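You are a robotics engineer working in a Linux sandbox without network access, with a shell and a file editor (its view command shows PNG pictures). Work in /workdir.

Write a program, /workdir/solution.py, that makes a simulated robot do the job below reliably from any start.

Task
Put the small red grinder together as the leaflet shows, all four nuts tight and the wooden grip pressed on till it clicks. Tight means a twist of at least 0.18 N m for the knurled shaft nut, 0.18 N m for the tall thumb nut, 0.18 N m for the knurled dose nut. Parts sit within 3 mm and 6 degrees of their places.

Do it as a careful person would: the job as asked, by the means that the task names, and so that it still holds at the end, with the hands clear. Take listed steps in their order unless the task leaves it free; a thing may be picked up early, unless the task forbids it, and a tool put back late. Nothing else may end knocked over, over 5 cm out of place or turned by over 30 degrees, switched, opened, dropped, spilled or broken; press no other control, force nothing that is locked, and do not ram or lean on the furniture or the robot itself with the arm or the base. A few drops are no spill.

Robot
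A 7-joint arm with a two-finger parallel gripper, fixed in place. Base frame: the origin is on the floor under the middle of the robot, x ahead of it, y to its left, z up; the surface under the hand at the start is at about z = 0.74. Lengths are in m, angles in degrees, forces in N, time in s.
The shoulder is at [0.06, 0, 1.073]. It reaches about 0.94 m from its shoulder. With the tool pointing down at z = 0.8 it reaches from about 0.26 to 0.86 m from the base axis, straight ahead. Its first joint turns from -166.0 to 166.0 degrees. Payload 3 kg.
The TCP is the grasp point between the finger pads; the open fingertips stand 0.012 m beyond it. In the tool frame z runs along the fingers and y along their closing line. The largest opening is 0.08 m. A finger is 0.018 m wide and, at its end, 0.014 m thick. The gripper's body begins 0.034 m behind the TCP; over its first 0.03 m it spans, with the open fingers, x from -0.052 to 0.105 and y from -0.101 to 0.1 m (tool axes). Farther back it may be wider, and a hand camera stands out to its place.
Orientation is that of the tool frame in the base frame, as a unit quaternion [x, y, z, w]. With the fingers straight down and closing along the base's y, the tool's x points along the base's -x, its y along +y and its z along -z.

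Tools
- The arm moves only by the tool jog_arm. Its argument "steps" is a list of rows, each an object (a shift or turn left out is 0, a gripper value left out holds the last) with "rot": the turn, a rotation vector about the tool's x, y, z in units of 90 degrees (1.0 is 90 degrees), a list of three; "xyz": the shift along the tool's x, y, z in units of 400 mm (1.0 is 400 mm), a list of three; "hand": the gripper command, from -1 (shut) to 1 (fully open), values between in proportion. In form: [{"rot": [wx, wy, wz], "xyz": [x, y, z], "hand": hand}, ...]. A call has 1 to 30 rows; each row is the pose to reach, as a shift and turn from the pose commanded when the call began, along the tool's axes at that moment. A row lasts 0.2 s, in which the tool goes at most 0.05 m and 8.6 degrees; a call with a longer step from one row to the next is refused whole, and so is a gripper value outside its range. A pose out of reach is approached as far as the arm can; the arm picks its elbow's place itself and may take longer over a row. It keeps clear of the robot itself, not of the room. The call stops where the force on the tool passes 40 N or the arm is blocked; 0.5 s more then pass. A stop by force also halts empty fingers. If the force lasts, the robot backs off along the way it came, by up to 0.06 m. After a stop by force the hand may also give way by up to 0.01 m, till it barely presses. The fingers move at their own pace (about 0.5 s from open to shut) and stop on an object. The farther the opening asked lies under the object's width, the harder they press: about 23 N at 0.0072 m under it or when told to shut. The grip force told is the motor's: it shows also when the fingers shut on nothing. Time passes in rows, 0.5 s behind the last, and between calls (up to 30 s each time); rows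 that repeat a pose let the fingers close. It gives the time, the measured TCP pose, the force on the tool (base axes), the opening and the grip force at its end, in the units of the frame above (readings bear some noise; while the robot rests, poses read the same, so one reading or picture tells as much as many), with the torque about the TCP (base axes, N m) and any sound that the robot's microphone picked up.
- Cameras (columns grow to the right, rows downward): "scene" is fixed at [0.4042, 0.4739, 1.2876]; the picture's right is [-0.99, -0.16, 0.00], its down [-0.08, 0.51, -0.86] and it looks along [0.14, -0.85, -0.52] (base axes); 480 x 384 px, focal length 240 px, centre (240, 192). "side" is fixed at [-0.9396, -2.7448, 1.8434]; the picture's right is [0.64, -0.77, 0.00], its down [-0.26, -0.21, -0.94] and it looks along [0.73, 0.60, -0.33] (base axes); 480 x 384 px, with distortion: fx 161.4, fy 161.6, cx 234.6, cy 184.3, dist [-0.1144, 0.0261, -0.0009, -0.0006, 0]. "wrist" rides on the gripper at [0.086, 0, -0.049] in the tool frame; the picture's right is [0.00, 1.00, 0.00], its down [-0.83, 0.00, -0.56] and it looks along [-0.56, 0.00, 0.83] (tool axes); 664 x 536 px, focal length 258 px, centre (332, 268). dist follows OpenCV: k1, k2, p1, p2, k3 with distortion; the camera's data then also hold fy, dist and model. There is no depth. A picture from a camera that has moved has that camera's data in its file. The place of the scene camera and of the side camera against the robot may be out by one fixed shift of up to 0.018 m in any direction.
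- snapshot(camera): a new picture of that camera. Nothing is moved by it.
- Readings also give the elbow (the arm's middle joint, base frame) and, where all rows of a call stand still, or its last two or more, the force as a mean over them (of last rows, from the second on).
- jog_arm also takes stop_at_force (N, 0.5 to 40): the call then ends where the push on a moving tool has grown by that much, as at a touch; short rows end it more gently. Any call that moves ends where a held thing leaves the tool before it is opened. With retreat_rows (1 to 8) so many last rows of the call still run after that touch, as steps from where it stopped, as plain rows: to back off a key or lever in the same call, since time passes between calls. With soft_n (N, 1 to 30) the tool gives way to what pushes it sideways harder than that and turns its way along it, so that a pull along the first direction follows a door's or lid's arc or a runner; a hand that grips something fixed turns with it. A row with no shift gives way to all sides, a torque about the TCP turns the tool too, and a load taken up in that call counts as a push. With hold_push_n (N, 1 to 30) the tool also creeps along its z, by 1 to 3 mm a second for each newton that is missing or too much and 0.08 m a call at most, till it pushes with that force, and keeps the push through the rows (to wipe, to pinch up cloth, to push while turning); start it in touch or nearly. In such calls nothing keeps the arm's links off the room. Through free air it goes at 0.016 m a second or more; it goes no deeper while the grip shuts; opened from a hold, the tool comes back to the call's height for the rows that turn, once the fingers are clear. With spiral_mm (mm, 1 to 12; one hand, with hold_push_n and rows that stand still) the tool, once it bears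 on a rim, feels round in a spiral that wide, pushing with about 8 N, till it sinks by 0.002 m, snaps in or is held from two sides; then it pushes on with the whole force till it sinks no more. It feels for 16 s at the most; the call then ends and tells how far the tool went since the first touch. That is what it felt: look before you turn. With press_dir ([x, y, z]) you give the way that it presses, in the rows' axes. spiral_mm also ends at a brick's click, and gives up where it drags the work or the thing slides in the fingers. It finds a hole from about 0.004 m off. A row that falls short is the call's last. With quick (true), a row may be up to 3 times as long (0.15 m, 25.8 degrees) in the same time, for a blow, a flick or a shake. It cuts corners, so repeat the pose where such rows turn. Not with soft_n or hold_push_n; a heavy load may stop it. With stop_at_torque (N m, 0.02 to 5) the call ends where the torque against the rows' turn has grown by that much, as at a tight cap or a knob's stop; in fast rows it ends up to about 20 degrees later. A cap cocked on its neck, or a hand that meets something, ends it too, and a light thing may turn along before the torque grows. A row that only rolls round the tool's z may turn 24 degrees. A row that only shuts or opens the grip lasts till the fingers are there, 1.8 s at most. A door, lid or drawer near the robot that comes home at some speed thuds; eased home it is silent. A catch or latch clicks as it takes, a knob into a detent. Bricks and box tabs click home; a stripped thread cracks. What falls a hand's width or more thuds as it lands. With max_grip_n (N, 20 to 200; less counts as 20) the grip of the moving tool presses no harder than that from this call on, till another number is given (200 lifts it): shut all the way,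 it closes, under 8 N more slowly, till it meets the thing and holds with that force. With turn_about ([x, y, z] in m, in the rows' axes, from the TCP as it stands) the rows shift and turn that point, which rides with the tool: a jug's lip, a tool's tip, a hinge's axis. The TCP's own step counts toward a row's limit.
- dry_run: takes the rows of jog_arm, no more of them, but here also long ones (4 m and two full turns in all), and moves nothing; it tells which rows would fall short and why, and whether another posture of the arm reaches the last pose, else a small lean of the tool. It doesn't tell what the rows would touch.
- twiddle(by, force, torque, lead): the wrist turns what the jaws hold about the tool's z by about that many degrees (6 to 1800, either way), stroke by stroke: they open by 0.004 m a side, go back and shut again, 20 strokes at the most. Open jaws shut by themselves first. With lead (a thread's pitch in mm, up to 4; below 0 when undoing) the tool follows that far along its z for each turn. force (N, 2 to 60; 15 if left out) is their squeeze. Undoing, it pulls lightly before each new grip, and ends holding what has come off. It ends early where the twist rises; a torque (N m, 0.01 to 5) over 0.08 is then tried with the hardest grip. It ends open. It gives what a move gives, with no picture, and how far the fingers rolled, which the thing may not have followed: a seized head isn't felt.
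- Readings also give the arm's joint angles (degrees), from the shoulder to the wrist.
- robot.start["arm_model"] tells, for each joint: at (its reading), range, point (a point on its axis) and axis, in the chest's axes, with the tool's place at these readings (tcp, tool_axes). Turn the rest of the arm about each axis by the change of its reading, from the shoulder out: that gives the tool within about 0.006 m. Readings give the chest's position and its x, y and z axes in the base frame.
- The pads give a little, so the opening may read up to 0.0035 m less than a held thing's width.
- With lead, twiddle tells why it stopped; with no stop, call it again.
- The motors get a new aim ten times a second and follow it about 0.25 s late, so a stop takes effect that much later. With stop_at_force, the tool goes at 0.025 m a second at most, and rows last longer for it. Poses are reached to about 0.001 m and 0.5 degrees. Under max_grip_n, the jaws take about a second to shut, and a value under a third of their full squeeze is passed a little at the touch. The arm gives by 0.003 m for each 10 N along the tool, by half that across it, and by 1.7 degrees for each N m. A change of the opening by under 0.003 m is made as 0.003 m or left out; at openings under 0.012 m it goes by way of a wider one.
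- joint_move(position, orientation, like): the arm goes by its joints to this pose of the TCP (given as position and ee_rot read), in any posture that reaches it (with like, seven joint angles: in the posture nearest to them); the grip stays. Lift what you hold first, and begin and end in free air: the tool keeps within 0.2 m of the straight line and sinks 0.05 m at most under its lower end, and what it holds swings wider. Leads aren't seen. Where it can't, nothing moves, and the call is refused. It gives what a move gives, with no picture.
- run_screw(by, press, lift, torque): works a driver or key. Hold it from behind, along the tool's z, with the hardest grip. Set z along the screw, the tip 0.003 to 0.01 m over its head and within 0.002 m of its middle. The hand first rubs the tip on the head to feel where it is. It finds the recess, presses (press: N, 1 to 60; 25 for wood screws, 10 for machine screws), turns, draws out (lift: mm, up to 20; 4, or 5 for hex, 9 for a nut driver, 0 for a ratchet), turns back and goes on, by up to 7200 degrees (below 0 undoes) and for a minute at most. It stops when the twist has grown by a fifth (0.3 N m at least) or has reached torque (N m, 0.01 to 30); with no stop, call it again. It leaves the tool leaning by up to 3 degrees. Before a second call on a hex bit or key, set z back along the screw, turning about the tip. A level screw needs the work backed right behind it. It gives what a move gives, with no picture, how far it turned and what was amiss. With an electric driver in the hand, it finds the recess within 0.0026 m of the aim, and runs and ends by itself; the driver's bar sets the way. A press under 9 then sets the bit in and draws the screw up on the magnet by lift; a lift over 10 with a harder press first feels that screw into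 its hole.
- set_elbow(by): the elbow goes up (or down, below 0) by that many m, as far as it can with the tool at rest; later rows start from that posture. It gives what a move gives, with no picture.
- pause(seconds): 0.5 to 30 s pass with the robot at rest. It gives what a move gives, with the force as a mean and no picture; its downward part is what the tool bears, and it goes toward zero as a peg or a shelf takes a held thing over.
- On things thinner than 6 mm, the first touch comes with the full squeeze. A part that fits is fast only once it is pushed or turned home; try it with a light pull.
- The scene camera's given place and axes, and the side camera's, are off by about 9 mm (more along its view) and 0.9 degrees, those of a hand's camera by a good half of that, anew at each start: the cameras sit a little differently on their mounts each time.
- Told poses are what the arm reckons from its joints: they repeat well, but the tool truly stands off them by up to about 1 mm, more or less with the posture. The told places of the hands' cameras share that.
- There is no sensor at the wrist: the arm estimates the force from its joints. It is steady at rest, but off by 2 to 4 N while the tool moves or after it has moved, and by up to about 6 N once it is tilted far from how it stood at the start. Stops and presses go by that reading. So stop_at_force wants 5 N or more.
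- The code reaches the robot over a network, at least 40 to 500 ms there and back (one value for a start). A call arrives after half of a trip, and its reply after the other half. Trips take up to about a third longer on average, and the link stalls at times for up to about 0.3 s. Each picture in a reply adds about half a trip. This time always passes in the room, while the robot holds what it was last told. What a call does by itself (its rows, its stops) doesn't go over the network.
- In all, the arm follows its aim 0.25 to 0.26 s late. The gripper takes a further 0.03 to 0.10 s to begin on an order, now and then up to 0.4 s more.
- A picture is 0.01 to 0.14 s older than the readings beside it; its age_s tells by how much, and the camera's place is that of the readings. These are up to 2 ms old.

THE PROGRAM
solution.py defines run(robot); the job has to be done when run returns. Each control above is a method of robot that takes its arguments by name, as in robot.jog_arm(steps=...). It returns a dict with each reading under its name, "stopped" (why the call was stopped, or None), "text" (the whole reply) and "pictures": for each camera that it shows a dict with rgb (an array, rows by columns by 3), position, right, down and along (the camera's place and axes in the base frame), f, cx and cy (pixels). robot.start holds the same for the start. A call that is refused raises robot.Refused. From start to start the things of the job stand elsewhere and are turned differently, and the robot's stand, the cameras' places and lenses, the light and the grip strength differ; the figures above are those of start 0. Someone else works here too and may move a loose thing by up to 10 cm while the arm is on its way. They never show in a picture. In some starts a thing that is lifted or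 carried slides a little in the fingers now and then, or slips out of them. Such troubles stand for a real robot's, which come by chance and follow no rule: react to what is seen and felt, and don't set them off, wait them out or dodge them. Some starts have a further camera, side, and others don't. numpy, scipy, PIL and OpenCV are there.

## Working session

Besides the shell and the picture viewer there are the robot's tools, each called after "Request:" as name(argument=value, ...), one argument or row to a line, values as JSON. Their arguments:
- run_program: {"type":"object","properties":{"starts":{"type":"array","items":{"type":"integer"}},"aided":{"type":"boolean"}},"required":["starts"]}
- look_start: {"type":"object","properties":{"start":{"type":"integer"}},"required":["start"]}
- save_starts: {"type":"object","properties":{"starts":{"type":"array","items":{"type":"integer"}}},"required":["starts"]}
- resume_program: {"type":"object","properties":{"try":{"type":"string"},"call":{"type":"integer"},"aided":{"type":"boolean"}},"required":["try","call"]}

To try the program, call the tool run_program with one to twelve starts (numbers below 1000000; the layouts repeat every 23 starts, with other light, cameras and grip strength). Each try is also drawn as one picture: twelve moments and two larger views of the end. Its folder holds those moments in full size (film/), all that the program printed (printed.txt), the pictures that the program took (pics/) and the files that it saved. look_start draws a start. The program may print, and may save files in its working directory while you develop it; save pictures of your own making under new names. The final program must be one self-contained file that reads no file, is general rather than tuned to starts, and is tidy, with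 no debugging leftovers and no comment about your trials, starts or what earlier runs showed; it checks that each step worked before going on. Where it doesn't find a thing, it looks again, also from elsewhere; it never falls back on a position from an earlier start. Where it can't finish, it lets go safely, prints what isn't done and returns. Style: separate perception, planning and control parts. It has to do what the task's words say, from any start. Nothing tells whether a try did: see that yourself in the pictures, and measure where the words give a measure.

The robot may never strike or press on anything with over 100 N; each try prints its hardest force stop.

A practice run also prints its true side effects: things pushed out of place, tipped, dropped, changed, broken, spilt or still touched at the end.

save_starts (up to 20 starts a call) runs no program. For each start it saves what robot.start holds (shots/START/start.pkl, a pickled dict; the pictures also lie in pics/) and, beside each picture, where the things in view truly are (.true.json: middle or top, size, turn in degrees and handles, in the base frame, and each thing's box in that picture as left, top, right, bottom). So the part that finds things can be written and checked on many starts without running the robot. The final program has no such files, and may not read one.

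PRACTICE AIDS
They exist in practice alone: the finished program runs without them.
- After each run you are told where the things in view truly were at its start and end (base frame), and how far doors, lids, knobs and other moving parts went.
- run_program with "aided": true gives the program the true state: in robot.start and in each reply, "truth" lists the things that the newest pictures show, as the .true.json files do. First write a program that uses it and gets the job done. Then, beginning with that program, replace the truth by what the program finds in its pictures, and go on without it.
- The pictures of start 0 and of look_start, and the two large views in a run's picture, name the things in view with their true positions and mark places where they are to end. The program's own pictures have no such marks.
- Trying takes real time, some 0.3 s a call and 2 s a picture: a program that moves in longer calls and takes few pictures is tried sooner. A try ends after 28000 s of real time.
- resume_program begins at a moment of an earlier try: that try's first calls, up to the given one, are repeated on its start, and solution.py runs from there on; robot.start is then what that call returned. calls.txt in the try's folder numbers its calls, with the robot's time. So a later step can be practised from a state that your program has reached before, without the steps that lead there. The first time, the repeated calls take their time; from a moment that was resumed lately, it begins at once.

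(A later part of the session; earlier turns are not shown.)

```bash
cd /workdir && wc -l src/*.py && cat src/a_geometry.py
```

```text
   247 src/a_geometry.py
   259 src/b_kit.py
   213 src/c_view.py
   242 src/d_find.py
   194 src/d_know.py
    83 src/e_chain.py
   518 src/f_plan.py
   125 src/g_arm.py
   263 src/h_hand.py
   179 src/i_job.py
  2323 total
"""Assembles the small red grinder as its leaflet shows.

The file has four parts: geometry (frames, solids and the drawings of the kit), perception
(finding and measuring things with the wrist camera), planning (reach and clearance) and control
(moving the arm and fitting the parts).
"""
import copy
import functools
import itertools
from typing import NamedTuple

import cv2
import numpy as np
from scipy.spatial.transform import Rotation

MM = 0.001
DEG = np.pi / 180
X, Y, Z = np.eye(3)


# ======================================================================================
# Geometry
# ======================================================================================

def frame(position=(0, 0, 0), rotation=None):
    pose = np.eye(4)
    pose[:3, 3] = position
    if rotation is not None:
        pose[:3, :3] = rotation
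    return pose


def turn(vector):
    return cv2.Rodrigues(np.asarray(vector, float))[0]


def turn_vector(rotation):
    return Rotation.from_matrix(rotation[:3, :3]).as_rotvec()


def inverse(pose):
    return frame(-pose[:3, :3].T @ pose[:3, 3], pose[:3, :3].T)


def apply(pose, points):
    return np.asarray(points) @ pose[:3, :3].T + pose[:3, 3]


def shifted(pose, shift):
    return frame(pose[:3, 3] + shift, pose[:3, :3])


def nudged(pose, step):
    """The pose shifted by step[:3] and turned about its own origin by step[3:], in the parent's axes."""
    return frame(pose[:3, 3] + step[:3], turn(step[3:6]) @ pose[:3, :3])


def between(start, goal, shares):
    """Poses on the straight way from start (0) to goal (1)."""
    move = np.r_[goal[:3, 3] - start[:3, 3], turn_vector(goal @ inverse(start))]
    return np.array([nudged(start, share * move) for share in shares])


def apart(first, second):
    """The distance and the angle between two poses."""
    return np.linalg.norm(first[:3, 3] - second[:3, 3]), np.linalg.norm(turn_vector(inverse(first) @ second))


def unit(vectors):
    vectors = np.asarray(vectors, float)
    return vectors / (np.linalg.norm(vectors, axis=-1, keepdims=True) + 1e-12)


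def wrap(angle):
    return (angle + np.pi) % (2 * np.pi) - np.pi


def heading(vector):
    return float(np.arctan2(vector[1], vector[0]))


def level(angle):
    return np.array([np.cos(angle), np.sin(angle), 0.0 * angle])


def line_points(start, end, step):
    count = int(np.clip(np.linalg.norm(end - start) / step, 1, 40))
    share = (np.arange(count)[:, None] + 0.5) / count
    return start + share * (end - start), np.tile(unit(end - start), (count, 1))


class Round:
    """A cylinder, cone or tube along z, given in mm; radius and bore may be (bottom, top) pairs."""

    def __init__(self, z0, z1, radius, bore=0.0, at=(0, 0), gap=0.0, rims="bt"):
        self.z = np.array([z0, z1]) * MM
        self.radius = np.ones(2) * radius * MM
        self.bore = np.ones(2) * bore * MM
        self.at = np.array([at[0], at[1], 0.0]) * MM
        self.gap = gap * DEG
        self.rims = rims

    def circle(self, radius, z, step):
        count = int(np.clip(2 * np.pi * radius / step, 10, 90))
        angle = self.gap + (np.arange(count) + 0.5) * 2 * (np.pi - self.gap) / count
        cos, sin = np.cos(angle), np.sin(angle)
        return self.at + np.c_[radius * cos, radius * sin, 0 * cos + z], np.c_[-sin, cos, 0 * cos]

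    def outline(self, eye, step):
        """Points and directions of the edges that may show from the eye."""
        found = [self.circle(radii[end], self.z[end], step) for end in (0, 1) if "bt"[end] in self.rims
                 for radii in (self.radius, self.bore) if radii[end] > 0]
        eye = eye - self.at
        slope = (self.radius[1] - self.radius[0]) / (self.z[1] - self.z[0])
        cosine = (self.radius[0] + slope * (eye[2] - self.z[0])) / (np.hypot(eye[0], eye[1]) + 1e-9)
        if abs(cosine) < 0.95 and self.z[1] - self.z[0] > 2.5 * MM:
            for side in (-1, 1):
                angle = heading(eye) + side * np.arccos(cosine)
                if abs(wrap(angle)) >= self.gap:
                    ends = self.at + self.radius[:, None] * level(angle) + self.z[:, None] * Z
                    found.append(line_points(ends[0], ends[1], step))
        return found

    def distance(self, points):
        """About how far the points are outside the solid (below 0 inside)."""
        local = points - self.at
        rho = np.hypot(local[..., 0], local[..., 1])
        share = np.clip((local[..., 2] - self.z[0]) / (self.z[1] - self.z[0]), 0, 1)
        across = rho - (self.radius[0] + share * (self.radius[1] - self.radius[0]))
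        if self.bore.any():
            across = np.maximum(across, self.bore[0] + share * (self.bore[1] - self.bore[0]) - rho)
        if self.gap:
            across = np.maximum(across, rho * (self.gap - np.abs(np.arctan2(local[..., 1], local[..., 0]))))
        along = np.maximum(self.z[0] - local[..., 2], local[..., 2] - self.z[1])
        return np.where((across > 0) & (along > 0), np.hypot(across, along), np.maximum(across, along))

    def skin(self, step):
        """Points all over the surface."""
        corners = np.array([[self.bore[0], self.z[0]], [self.radius[0], self.z[0]],
                            [self.radius[1], self.z[1]], [self.bore[1], self.z[1]], [self.bore[0], self.z[0]]])
        rings = []
        for start, end in zip(corners, corners[1:]):
            for radius, z in np.linspace(start, end, int(np.linalg.norm(end - start) / step) + 2)[:-1]:
                angle = np.linspace(self.gap, 2 * np.pi - self.gap, int(2 * np.pi * radius / step) + 2)
                rings.append(np.c_[radius * np.cos(angle), radius * np.sin(angle), 0 * angle + z])
        return self.at + np.vstack(rings)

    def hull(self):
        angle = np.linspace(0, 2 * np.pi, 24, endpoint=False)
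        return self.at + np.vstack([np.c_[radius * np.cos(angle), radius * np.sin(angle), 0 * angle + z]
                                    for radius, z in zip(self.radius, self.z)])

    def bounds(self):
        reach = self.radius.max()
        return self.at + [-reach, -reach, self.z[0]], self.at + [reach, reach, self.z[1]]

    def hides(self, points, eye):
        enter, leave = box_crossing(points, eye, *self.bounds())
        hidden = np.zeros(len(points), bool)
        near = np.flatnonzero(enter < leave)
        if len(near):
            count = 40 if self.bore.any() else 12
            share = enter[near, None] + (leave - enter)[near, None] * np.linspace(0.02, 0.98, count)
            samples = points[near, None] + share[..., None] * (eye - points[near, None])
            hidden[near] = (self.distance(samples) < -0.15 * MM).any(axis=1)
        return hidden


class Block:
    """A box given in mm by its x, y and z spans, then turned by pitch degrees about y and yaw about z."""

    def __init__(self, xs, ys, zs, yaw=0.0, pitch=0.0, edges="xyz"):
        self.edges = edges
        self.low, self.high = np.sort(np.array([xs, ys, zs], float) * MM).T
        self.axes = turn(Z * yaw * DEG) @ turn(Y * pitch * DEG)

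    def outline(self, eye, step):
        found = []
        for axis in range(3):
            if "xyz"[axis] not in self.edges or self.high[axis] - self.low[axis] < 2.5 * MM:
                continue
            for first, second in itertools.product((self.low, self.high), repeat=2):
                start = self.low.copy()
                start[axis - 1], start[axis - 2] = first[axis - 1], second[axis - 2]
                end = start.copy()
                end[axis] = self.high[axis]
                found.append(line_points(self.axes @ start, self.axes @ end, step))
        return found

    def distance(self, points):
        local = points @ self.axes
        outside = np.maximum(self.low - local, local - self.high)
        return np.linalg.norm(np.maximum(outside, 0), axis=-1) + np.minimum(outside.max(axis=-1), 0)

    def skin(self, step):
        ticks = [np.linspace(low, high, int((high - low) / step) + 2) for low, high in zip(self.low, self.high)]
        faces = [np.meshgrid(*(tick[[0, -1]] if index == axis else tick for index, tick in enumerate(ticks)))
                 for axis in range(3)]
        return np.vstack([np.stack(face, axis=-1).reshape(-1, 3) for face in faces]) @ self.axes.T

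    def hull(self):
        return np.array(list(itertools.product(*zip(self.low, self.high)))) @ self.axes.T

    def bounds(self):
        return self.hull().min(axis=0), self.hull().max(axis=0)

    def hides(self, points, eye):
        enter, leave = box_crossing(points @ self.axes, eye @ self.axes,
                                    self.low + 0.15 * MM, self.high - 0.15 * MM)
        return enter < leave


def box_crossing(points, eye, low, high):
    """Where the lines from the points (0) to the eye (1) enter and leave a box."""
    way = eye - points + 1e-12
    first, second = (low - points) / way, (high - points) / way
    return np.maximum(np.minimum(first, second).max(axis=1), 0), np.minimum(np.maximum(first, second).min(axis=1), 1)


class Shape:
    """A thing made of solids."""

    def __init__(self, *solids):
        self.solids = solids
        lows, highs = zip(*(solid.bounds() for solid in solids))
        self.low, self.high = np.min(lows, axis=0), np.max(highs, axis=0)
        self.middle = (self.low + self.high) / 2
        self.span = float(np.linalg.norm(self.high - self.low)) / 2

    def hides(self, points, eye):
        hidden = np.zeros(len(points), bool)
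        near = np.flatnonzero(np.less(*box_crossing(points, eye, self.low, self.high)))
        for solid in self.solids if len(near) else ():
            hidden[near] |= solid.hides(points[near], eye)
        return hidden

    def outline(self, eye, step):
        points, ways = map(np.vstack, zip(*(edge for solid in self.solids for edge in solid.outline(eye, step))))
        seen = ~self.hides(points, eye)
        return points[seen], ways[seen]

    @functools.lru_cache(maxsize=None)
    def skin(self, step):
        return np.vstack([solid.skin(step) for solid in self.solids])

    def distance(self, points):
        return np.min([solid.distance(points) for solid in self.solids], axis=0)
```

```bash
cd /workdir && cat src/b_kit.py
```

```text
# The grinder's frame has its origin on the table under the burr shaft, x toward the doser and y
# toward the lever. A part's frame has its origin in the middle of its foot, z up as it is fitted.

TABLE = 0.74
PITCH = 1.25 * MM
PAD_MIDDLE = 3.4 * MM
TOP_LOW, TOP_HIGH = np.array([-260, -605]) * MM, np.array([284, 605]) * MM

# Colours against the table's: the middle and the width of log green, log red/green and log blue/green.
TINTS = {
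    "black": ((-1.5, 0.04, 0.02), (0.7, 0.15, 0.15)), "steel": ((0, 0, 0.01), (1.6, 0.11, 0.13)),
    "brass": ((-0.3, 0.24, -0.78), (1.2, 0.18, 0.32)), "blue": ((-0.6, -0.35, 0.4), (1.2, 0.3, 0.3)),
    "red": ((-0.8, 1.05, -0.03), (1.2, 0.55, 0.25)), "wood": ((-0.1, 0.25, -0.34), (0.9, 0.14, 0.17)),
    "amber": ((-0.28, 0.34, -0.46), (0.8, 0.16, 0.2)), "pale blue": ((-0.1, -0.14, 0.07), (0.7, 0.09, 0.11))}


def lugs(inner, outer):
    """The two brackets by which a fixture is screwed to the table."""
    return [solid for side in (1, -1) for solid in (
        Block((-11.5, 11.5), (side * inner, side * outer), (0, 2.6)),
        Round(2.6, 6, 4, at=(0, side * (outer - 10)), rims="b"))]


def knob(foot, top, radius):
    return Round(foot, top - 3, radius, rims="b"), Round(top - 3, top, (radius, radius - 1.5), rims="t")


def finger_blocks(inner, outer):
    """The room that the fingers sweep between two openings."""
    return [Block((-width, width), (side * (inner / 2 / MM + near), side * (outer / 2 / MM + far)), span)
            for side in (1, -1) for width, near, far, span in
            ((9, 0, 14, (-6, 12)), (10.5, 7, 21, (-19, -4)), (11, 13, 27, (-34, -16)))]


HAND = Shape(Block((-22, 22), (-102, 102), (-34, -60)), Block((-31, 31), (-103, 103), (-55, -105)),
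             Block((-52, -22), (-19, 19), (-34, -80)),
             Block((24, 52), (-24, 24), (-121, -95), pitch=-34.5), Block((31, 92), (-24, 24), (-66, -100)),
             Round(-170, -105, 46), Block((-30, 30), (-92, 0), (-105, -152)))


class Hold:
    """A stretch of a thing that the fingers can pinch, in mm.

    The pads' middle goes to one of the heights, the lowest by choice, and the fingers stay above the floor.
    It may stop short of the axis by one of the backs. Places lie off the axis, on a wall; turns is the
    number of ways round the axis that are tried.
    """

    def __init__(self, width, span, heights, floor=-99, backs=(0,), places=((0, 0),), turns=36, cost=0.0):
        self.width = width * MM
        self.span = np.array(span) * MM
        self.heights = np.array(heights) * MM
        self.floor = floor * MM
        self.backs = np.array(backs) * MM
        self.places = np.array(places) * MM
        self.turns = turns
        self.cost = cost


def wall(radius):
    return (0, radius), (0, -radius)


class Kind:
    """A kind of thing on the table.

    It has a drawing, a colour, and looks the same so many times in a turn (folds; 0 if it is round).
    texture weighs a match by how busy its faces look. A thing that rolls may lie or stand on its head.
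    """

    def __init__(self, name, tint, folds, *solids, holds=(), rolls=False, reversible=False, texture=((0, 1), (1, 1))):
        self.name = name
        self.tint = tint
        self.folds = folds
        self.shape = Shape(*solids)
        self.holds = holds
        self.rolls = rolls
        self.reversible = reversible
        self.texture = texture

    def resting(self, tilt):
        """The pose on a level top at height 0, tipped by so many degrees, its middle over the origin."""
        rotation = turn(Y * tilt * DEG)
        middle = rotation @ (self.shape.middle * Z)
        return frame((-middle[0], 0, -(self.shape.skin(2 * MM) @ rotation[2]).min()), rotation)

    def settled(self, pose):
        """The pose in which it comes to rest on the table when it is let go at the given one."""
        spot = np.r_[apply(pose, self.shape.middle)[:2], TABLE]
        if pose[2, 2] > 0.9:
            return frame(spot, turn(Z * heading(pose[:3, 0]))) @ self.resting(0)
        return frame(spot, turn(Z * heading(pose[:3, 2]))) @ self.resting(90)


class Thing:
    """A thing on the table, as last seen."""

    def __init__(self, kind, pose, loose=False):
        self.kind = kind
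        self.loose = loose
        self.move(pose)

    def move(self, pose):
        self.pose = pose
        corners = apply(pose, np.vstack([solid.hull() for solid in self.shape.solids]))
        self.low, self.high = corners.min(axis=0), corners.max(axis=0)

    @property
    def shape(self):
        return self.kind.shape

    @property
    def middle(self):
        return apply(self.pose, self.shape.middle)

    @property
    def lying(self):
        return abs(self.pose[2, 2]) < 0.7

    def versions(self):
        """A copy of the thing, and if its ends are alike, one taken the other way up."""
        flipped = self.pose @ frame(self.shape.high[2] * Z, turn(Y * np.pi))
        return [Thing(self.kind, pose) for pose in [self.pose] + [flipped] * self.kind.reversible]

    def points(self):
        return apply(self.pose, self.shape.skin(self.shape.span / 2))


BODY = Kind(
    "grinder body", "red", 1,
    Block((-73, 198), (-73.7, 73.7), (0, 16)),
    Round(16, 133, 66, rims="b"), Round(133, 145, 66.8),
    Round(145, 160, 4.7, rims="b"), Round(160, 174, 3.9, rims="t"),
    *(Round(145, 189, 3.8, at=(0, side * 54)) for side in (1, -1)),
    Block((62.2, 70.2), (-14.3, 14.3), (100, 176.4)), Block((31.5, 62.2), (-10.7, 10.7), (145, 162.5)),
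    Round(86, 100, 48, at=(112, 0), rims="b"), Round(100, 108, 48, bore=45.3, at=(112, 0), rims="t"),
    Round(100, 157, 4, at=(112, 0)),
    Block((103.4, 120.6), (40, 100), (85, 90)), Round(90, 102, 2.8, at=(112, 90)),
    *(Block((72, 184), (side * 51.2, side * 60.2), (16, 24), edges="x") for side in (1, -1)),
    *(Block((184, 196), (side * 52, side * 60.2), (16, 24), edges="") for side in (1, -1)),
    Block((72, 79), (-60, 60), (16, 24), edges=""),
    *(Block((58, 135), (side * 29, side * 35), (47, 53), edges="") for side in (1, -1)),
    *lugs(74, 97))
EASEL = Kind("easel", "steel", 1,
             Block((-190, 0), (-209, 209), (0, 3)), Block((-3, 0), (-209, 209), (0, 305), pitch=-30),
             *(Block((-174, -171), (side * 122, side * 127), (-55, 163), pitch=17, edges="") for side in (1, -1)))
NEXT_TABLE = Kind("things on the next table", "wood", 1, Block((-300, 300), (-790, -680), (0, 100)))
RACK = Kind("rack", "wood", 2, Block((-19.5, 19.5), (-105, 105), (0, 10.3)), *lugs(105, 127),
            *(Round(10.3, 20, 3, at=(0, 55 * place), rims="") for place in (-1.5, -0.5, 0.5, 1.5)))
STAND = Kind("ring stand", "wood", 2, Round(0, 16, 36, bore=22), *lugs(35, 56))
CARRIER = Kind("burr carrier", "steel", 3, Round(0, 8, 25.5), Round(8, 15, 12, bore=4.8),
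               *(Block((25, 28.5), (-2, 2), (0, 8), yaw=120 * lug) for lug in range(3)),
               holds=[Hold(24, (8, 15), [17], floor=8), Hold(51, (0, 8), [9], floor=0, cost=0.5)],
               texture=((0.5, 0.75), (1.15, 0.5)))
RING = Kind("burr ring", "steel", 0, Round(0, 9, 25, bore=12.8),
            holds=[Hold(50, (0, 9), [9, 12.5], floor=0)], texture=((0.45, 0.65), (0.4, 1.4)))
SHAFT_NUT = Kind("shaft nut", "brass", 0, Round(0, 14, 15, bore=4.1), holds=[Hold(30, (0, 14), [10, 16], floor=0)])
SPRING = Kind("spring", "blue", 0, Round(1.2, 20.8, 6.5, bore=4.8), Block((5, 6), (-0.5, 0.5), (0, 22), edges=""),
              rolls=True, reversible=True, holds=[Hold(14, (0, 22), [12, 17, 22], backs=(0, 4, 6, 8))])
HOUSING = Kind("burr housing", "brass", 1, Round(0, 34, 35.9), Round(34, 50, 27, bore=22.7),
               *(Block((-10, 10), (side * 34, side * 64), (21.5, 25.8)) for side in (1, -1)),
               *(Round(25.8, 25.85, 4.4, at=(0, side * 54), rims="t") for side in (1, -1)),
               holds=[Hold(54, (34, 50), [44, 50], floor=34)])
THUMB_NUT = Kind("thumb nut", "black", 0, Round(0, 24, 8), Round(24, 38, 13), rolls=True,
                 holds=[Hold(26, (24, 38), [31, 36], backs=(0, 3)), Hold(16, (0, 24), [5, 10], backs=(0, 4), cost=1.5)])
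STAR = Kind("doser star", "steel", 6, Round(0, 20, 11, bore=4.4),
            *(Block((10, 37), (-1.5, 1.5), (0, 12), yaw=30 + 60 * vane) for vane in range(6)),
            holds=[Hold(22, (12, 20), [21.5], floor=12)])
PLATE = Kind("dose plate", "brass", 0, Round(0, 3, 29), Round(3, 14, 11, bore=4.4),
             holds=[Hold(22, (3, 14), [13, 17], floor=3)])
SWEEPER = Kind("sweeper", "steel", 2, Round(0, 12, 11, bore=4.4),
               *(Block((-2, 2), (side * 10, side * 34), (0, 7)) for side in (1, -1)),
               holds=[Hold(22, (0, 12), [10, 15], floor=0)])
DOSE_NUT = Kind("dose nut", "red", 0, Round(0, 18, 14, bore=4.1), holds=[Hold(28, (0, 18), [12, 19], floor=0)])
GLASS = Kind("doser glass", "pale blue", 1, Round(0, 78, 43, bore=40, gap=28),
             *(Block((40, 43), (-1, 1), (0, 78), yaw=side * 28) for side in (1, -1)),
             holds=[Hold(4, (0, 78), [68, 73], places=wall(41))])
GRIP = Kind("wooden grip", "wood", 0, Round(0, 13, 9.1, rims="b"), Round(13, 27.5, (9.1, 12.2), rims=""),
            Round(27.5, 33.7, (12.2, 11), rims="t"), Round(33.7, 36, (11, 4), rims=""), rolls=True,
            holds=[Hold(24, (22, 33), [27, 31], backs=(0, 3)), Hold(18, (0, 14), [1, 5], backs=(0, 4), cost=1.5)])
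SMALL_LID = Kind("small lid", "steel", 0, Round(0, 6, 39, rims=""), Round(6, 9, 44), *knob(9, 30, 8),
                 holds=[Hold(16, (9, 28), [20, 26, 30], floor=9)])
HOPPER = Kind("hopper", "amber", 0, Round(0, 10, 19, bore=14, rims=""), Round(10, 20, 22, bore=14, rims=""),
              Round(20, 61, (22, 55), bore=(18, 52.5), rims=""), Round(61, 98, 55, bore=52.5, rims="t"),
              holds=[Hold(3.3, (61, 98), [88, 93], places=wall(53.4))])
GUARD = Kind("finger guard", "black", 0, Round(0, 37, 20, rims=""), Round(37, 40, 30), *knob(40, 75, 7),
             holds=[Hold(14, (40, 73), [64, 71], floor=40)])
LARGE_LID = Kind("large lid", "black", 0, Round(0, 6, 51, rims=""), Round(6, 9, 56), *knob(9, 30, 8),
                 holds=[Hold(16, (9, 28), [20, 26, 30], floor=9)])
TRAY = Kind("grounds tray", "black", 2, Block((-56, 56), (-48, 48), (0, 2.5), edges=""),
            *(Block((-54, 54), (side * inner, side * 49.7), (2.5, 15.6), edges=edges)
              for side in (1, -1) for inner, edges in ((47.5, ""), (49.6, "x"))),
            *(Block((side * inner, side * 57.7), (-46, 46), (2.5, 15.6), edges=edges)
              for side in (1, -1) for inner, edges in ((55.5, ""), (57.6, "y"))),
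            holds=[Hold(2.5, (2, 16), [12.5], floor=4.5, turns=2, cost=0.02 * (40 - abs(along)),
                        places=((along, 48.7), (along, -48.7))) for along in (-40, -25, 0, 25, 40)])


# All that is to be found besides the body and the easels, the easiest first.
INVENTORY = (TRAY, LARGE_LID, HOPPER, GLASS, SMALL_LID, HOUSING, RACK, STAND, GUARD, PLATE, CARRIER, RING, STAR,
             SWEEPER, SHAFT_NUT, DOSE_NUT, THUMB_NUT, THUMB_NUT, GRIP, SPRING, SPRING)


class Step:
    """One part of the leaflet, in mm in the grinder's frame.

    The part meets its shaft or socket `entry` above its seat. It comes straight down or by one of the ways (corners,
    counted from the end), and is left `proud` or `short` of its seat; finish names what takes it the rest of the way.
    It may be let go one of the drops too high. A keyed part has to face the right way; the others spin freely.
    """

    def __init__(self, kind, seat, entry, proud=0, short=0, finish=None, yaw=0, keyed=False, drops=(0, 4, 8), ways=((),)):
        self.kind = kind
        self.seat = frame(np.array(seat) * MM, turn(Z * yaw * DEG))
        self.entry = entry * MM
        self.offset = np.array([short, 0, proud]) * MM
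        self.finish = finish
        self.keyed = keyed
        self.drops = np.array(drops) * MM
        self.ways = [np.array(way) * MM for way in ways]

    def landing(self, body):
        return body @ shifted(self.seat, self.offset)

    def takes(self, pose, wanted, finished, aligned):
        """Whether a pose is near enough to the wanted one. Till it is finished, a part may stand off more."""
        off, shape = inverse(wanted) @ pose, self.kind.shape
        shift = (apply(off, shape.middle) - shape.middle) / (np.array([4, 4, 2.8]) * MM + 0.4 * self.offset * (not finished))
        swing, most = turn_vector(off), (5 if finished else 9) * DEG
        return (np.linalg.norm(shift) < 1 and np.hypot(*swing[:2]) < min(most, 3 * MM / shape.high[1])
                and abs(swing[2]) * bool(self.kind.folds) * aligned < most)


STEPS = (
    Step(CARRIER, (0, 0, 145), 29),
    Step(RING, (0, 0, 153), 21),
    Step(SHAFT_NUT, (0, 0, 162), 12, proud=7, finish="screw", drops=(0,)),
    *(Step(SPRING, (0, side * 54, 145), 44, drops=(0, 6, 12, 18)) for side in (1, -1)),
    Step(HOUSING, (0, 0, 147), 27, keyed=True),
    *(Step(THUMB_NUT, (0, side * 54, 173), 16, proud=7, finish="screw", drops=(0,)) for side in (1, -1)),
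    Step(STAR, (112, 0, 100), 57),
    Step(PLATE, (112, 0, 120), 37),
    Step(SWEEPER, (112, 0, 134), 23),
    Step(DOSE_NUT, (112, 0, 146), 11, proud=7, finish="screw", drops=(0,)),
    Step(GLASS, (112, 0, 100), 77, yaw=180, keyed=True),
    Step(GRIP, (112, 90, 90), 12, proud=4, finish="press", drops=(0,)),
    Step(SMALL_LID, (112, 0, 172), 6),
    Step(HOPPER, (0, 0, 184), 13),
    Step(GUARD, (0, 0, 198), 85, drops=(0, 4, 8, 14)),
    Step(LARGE_LID, (0, 0, 276), 6),
    Step(TRAY, (137, 0, 16), 17, short=39, finish="push", keyed=True, drops=(0,),
         ways=[((0, 0, 1.5), (28, side * 1.5, 1.5), (28, -side * 1.5, 1.5), (28, -side * 1.5, 17), (28, side * 104, 17))
               for side in (1, -1)]))


# The parts that stay in sight and that later work might disturb.
OUTERMOST = (GRIP, SMALL_LID, LARGE_LID)
```

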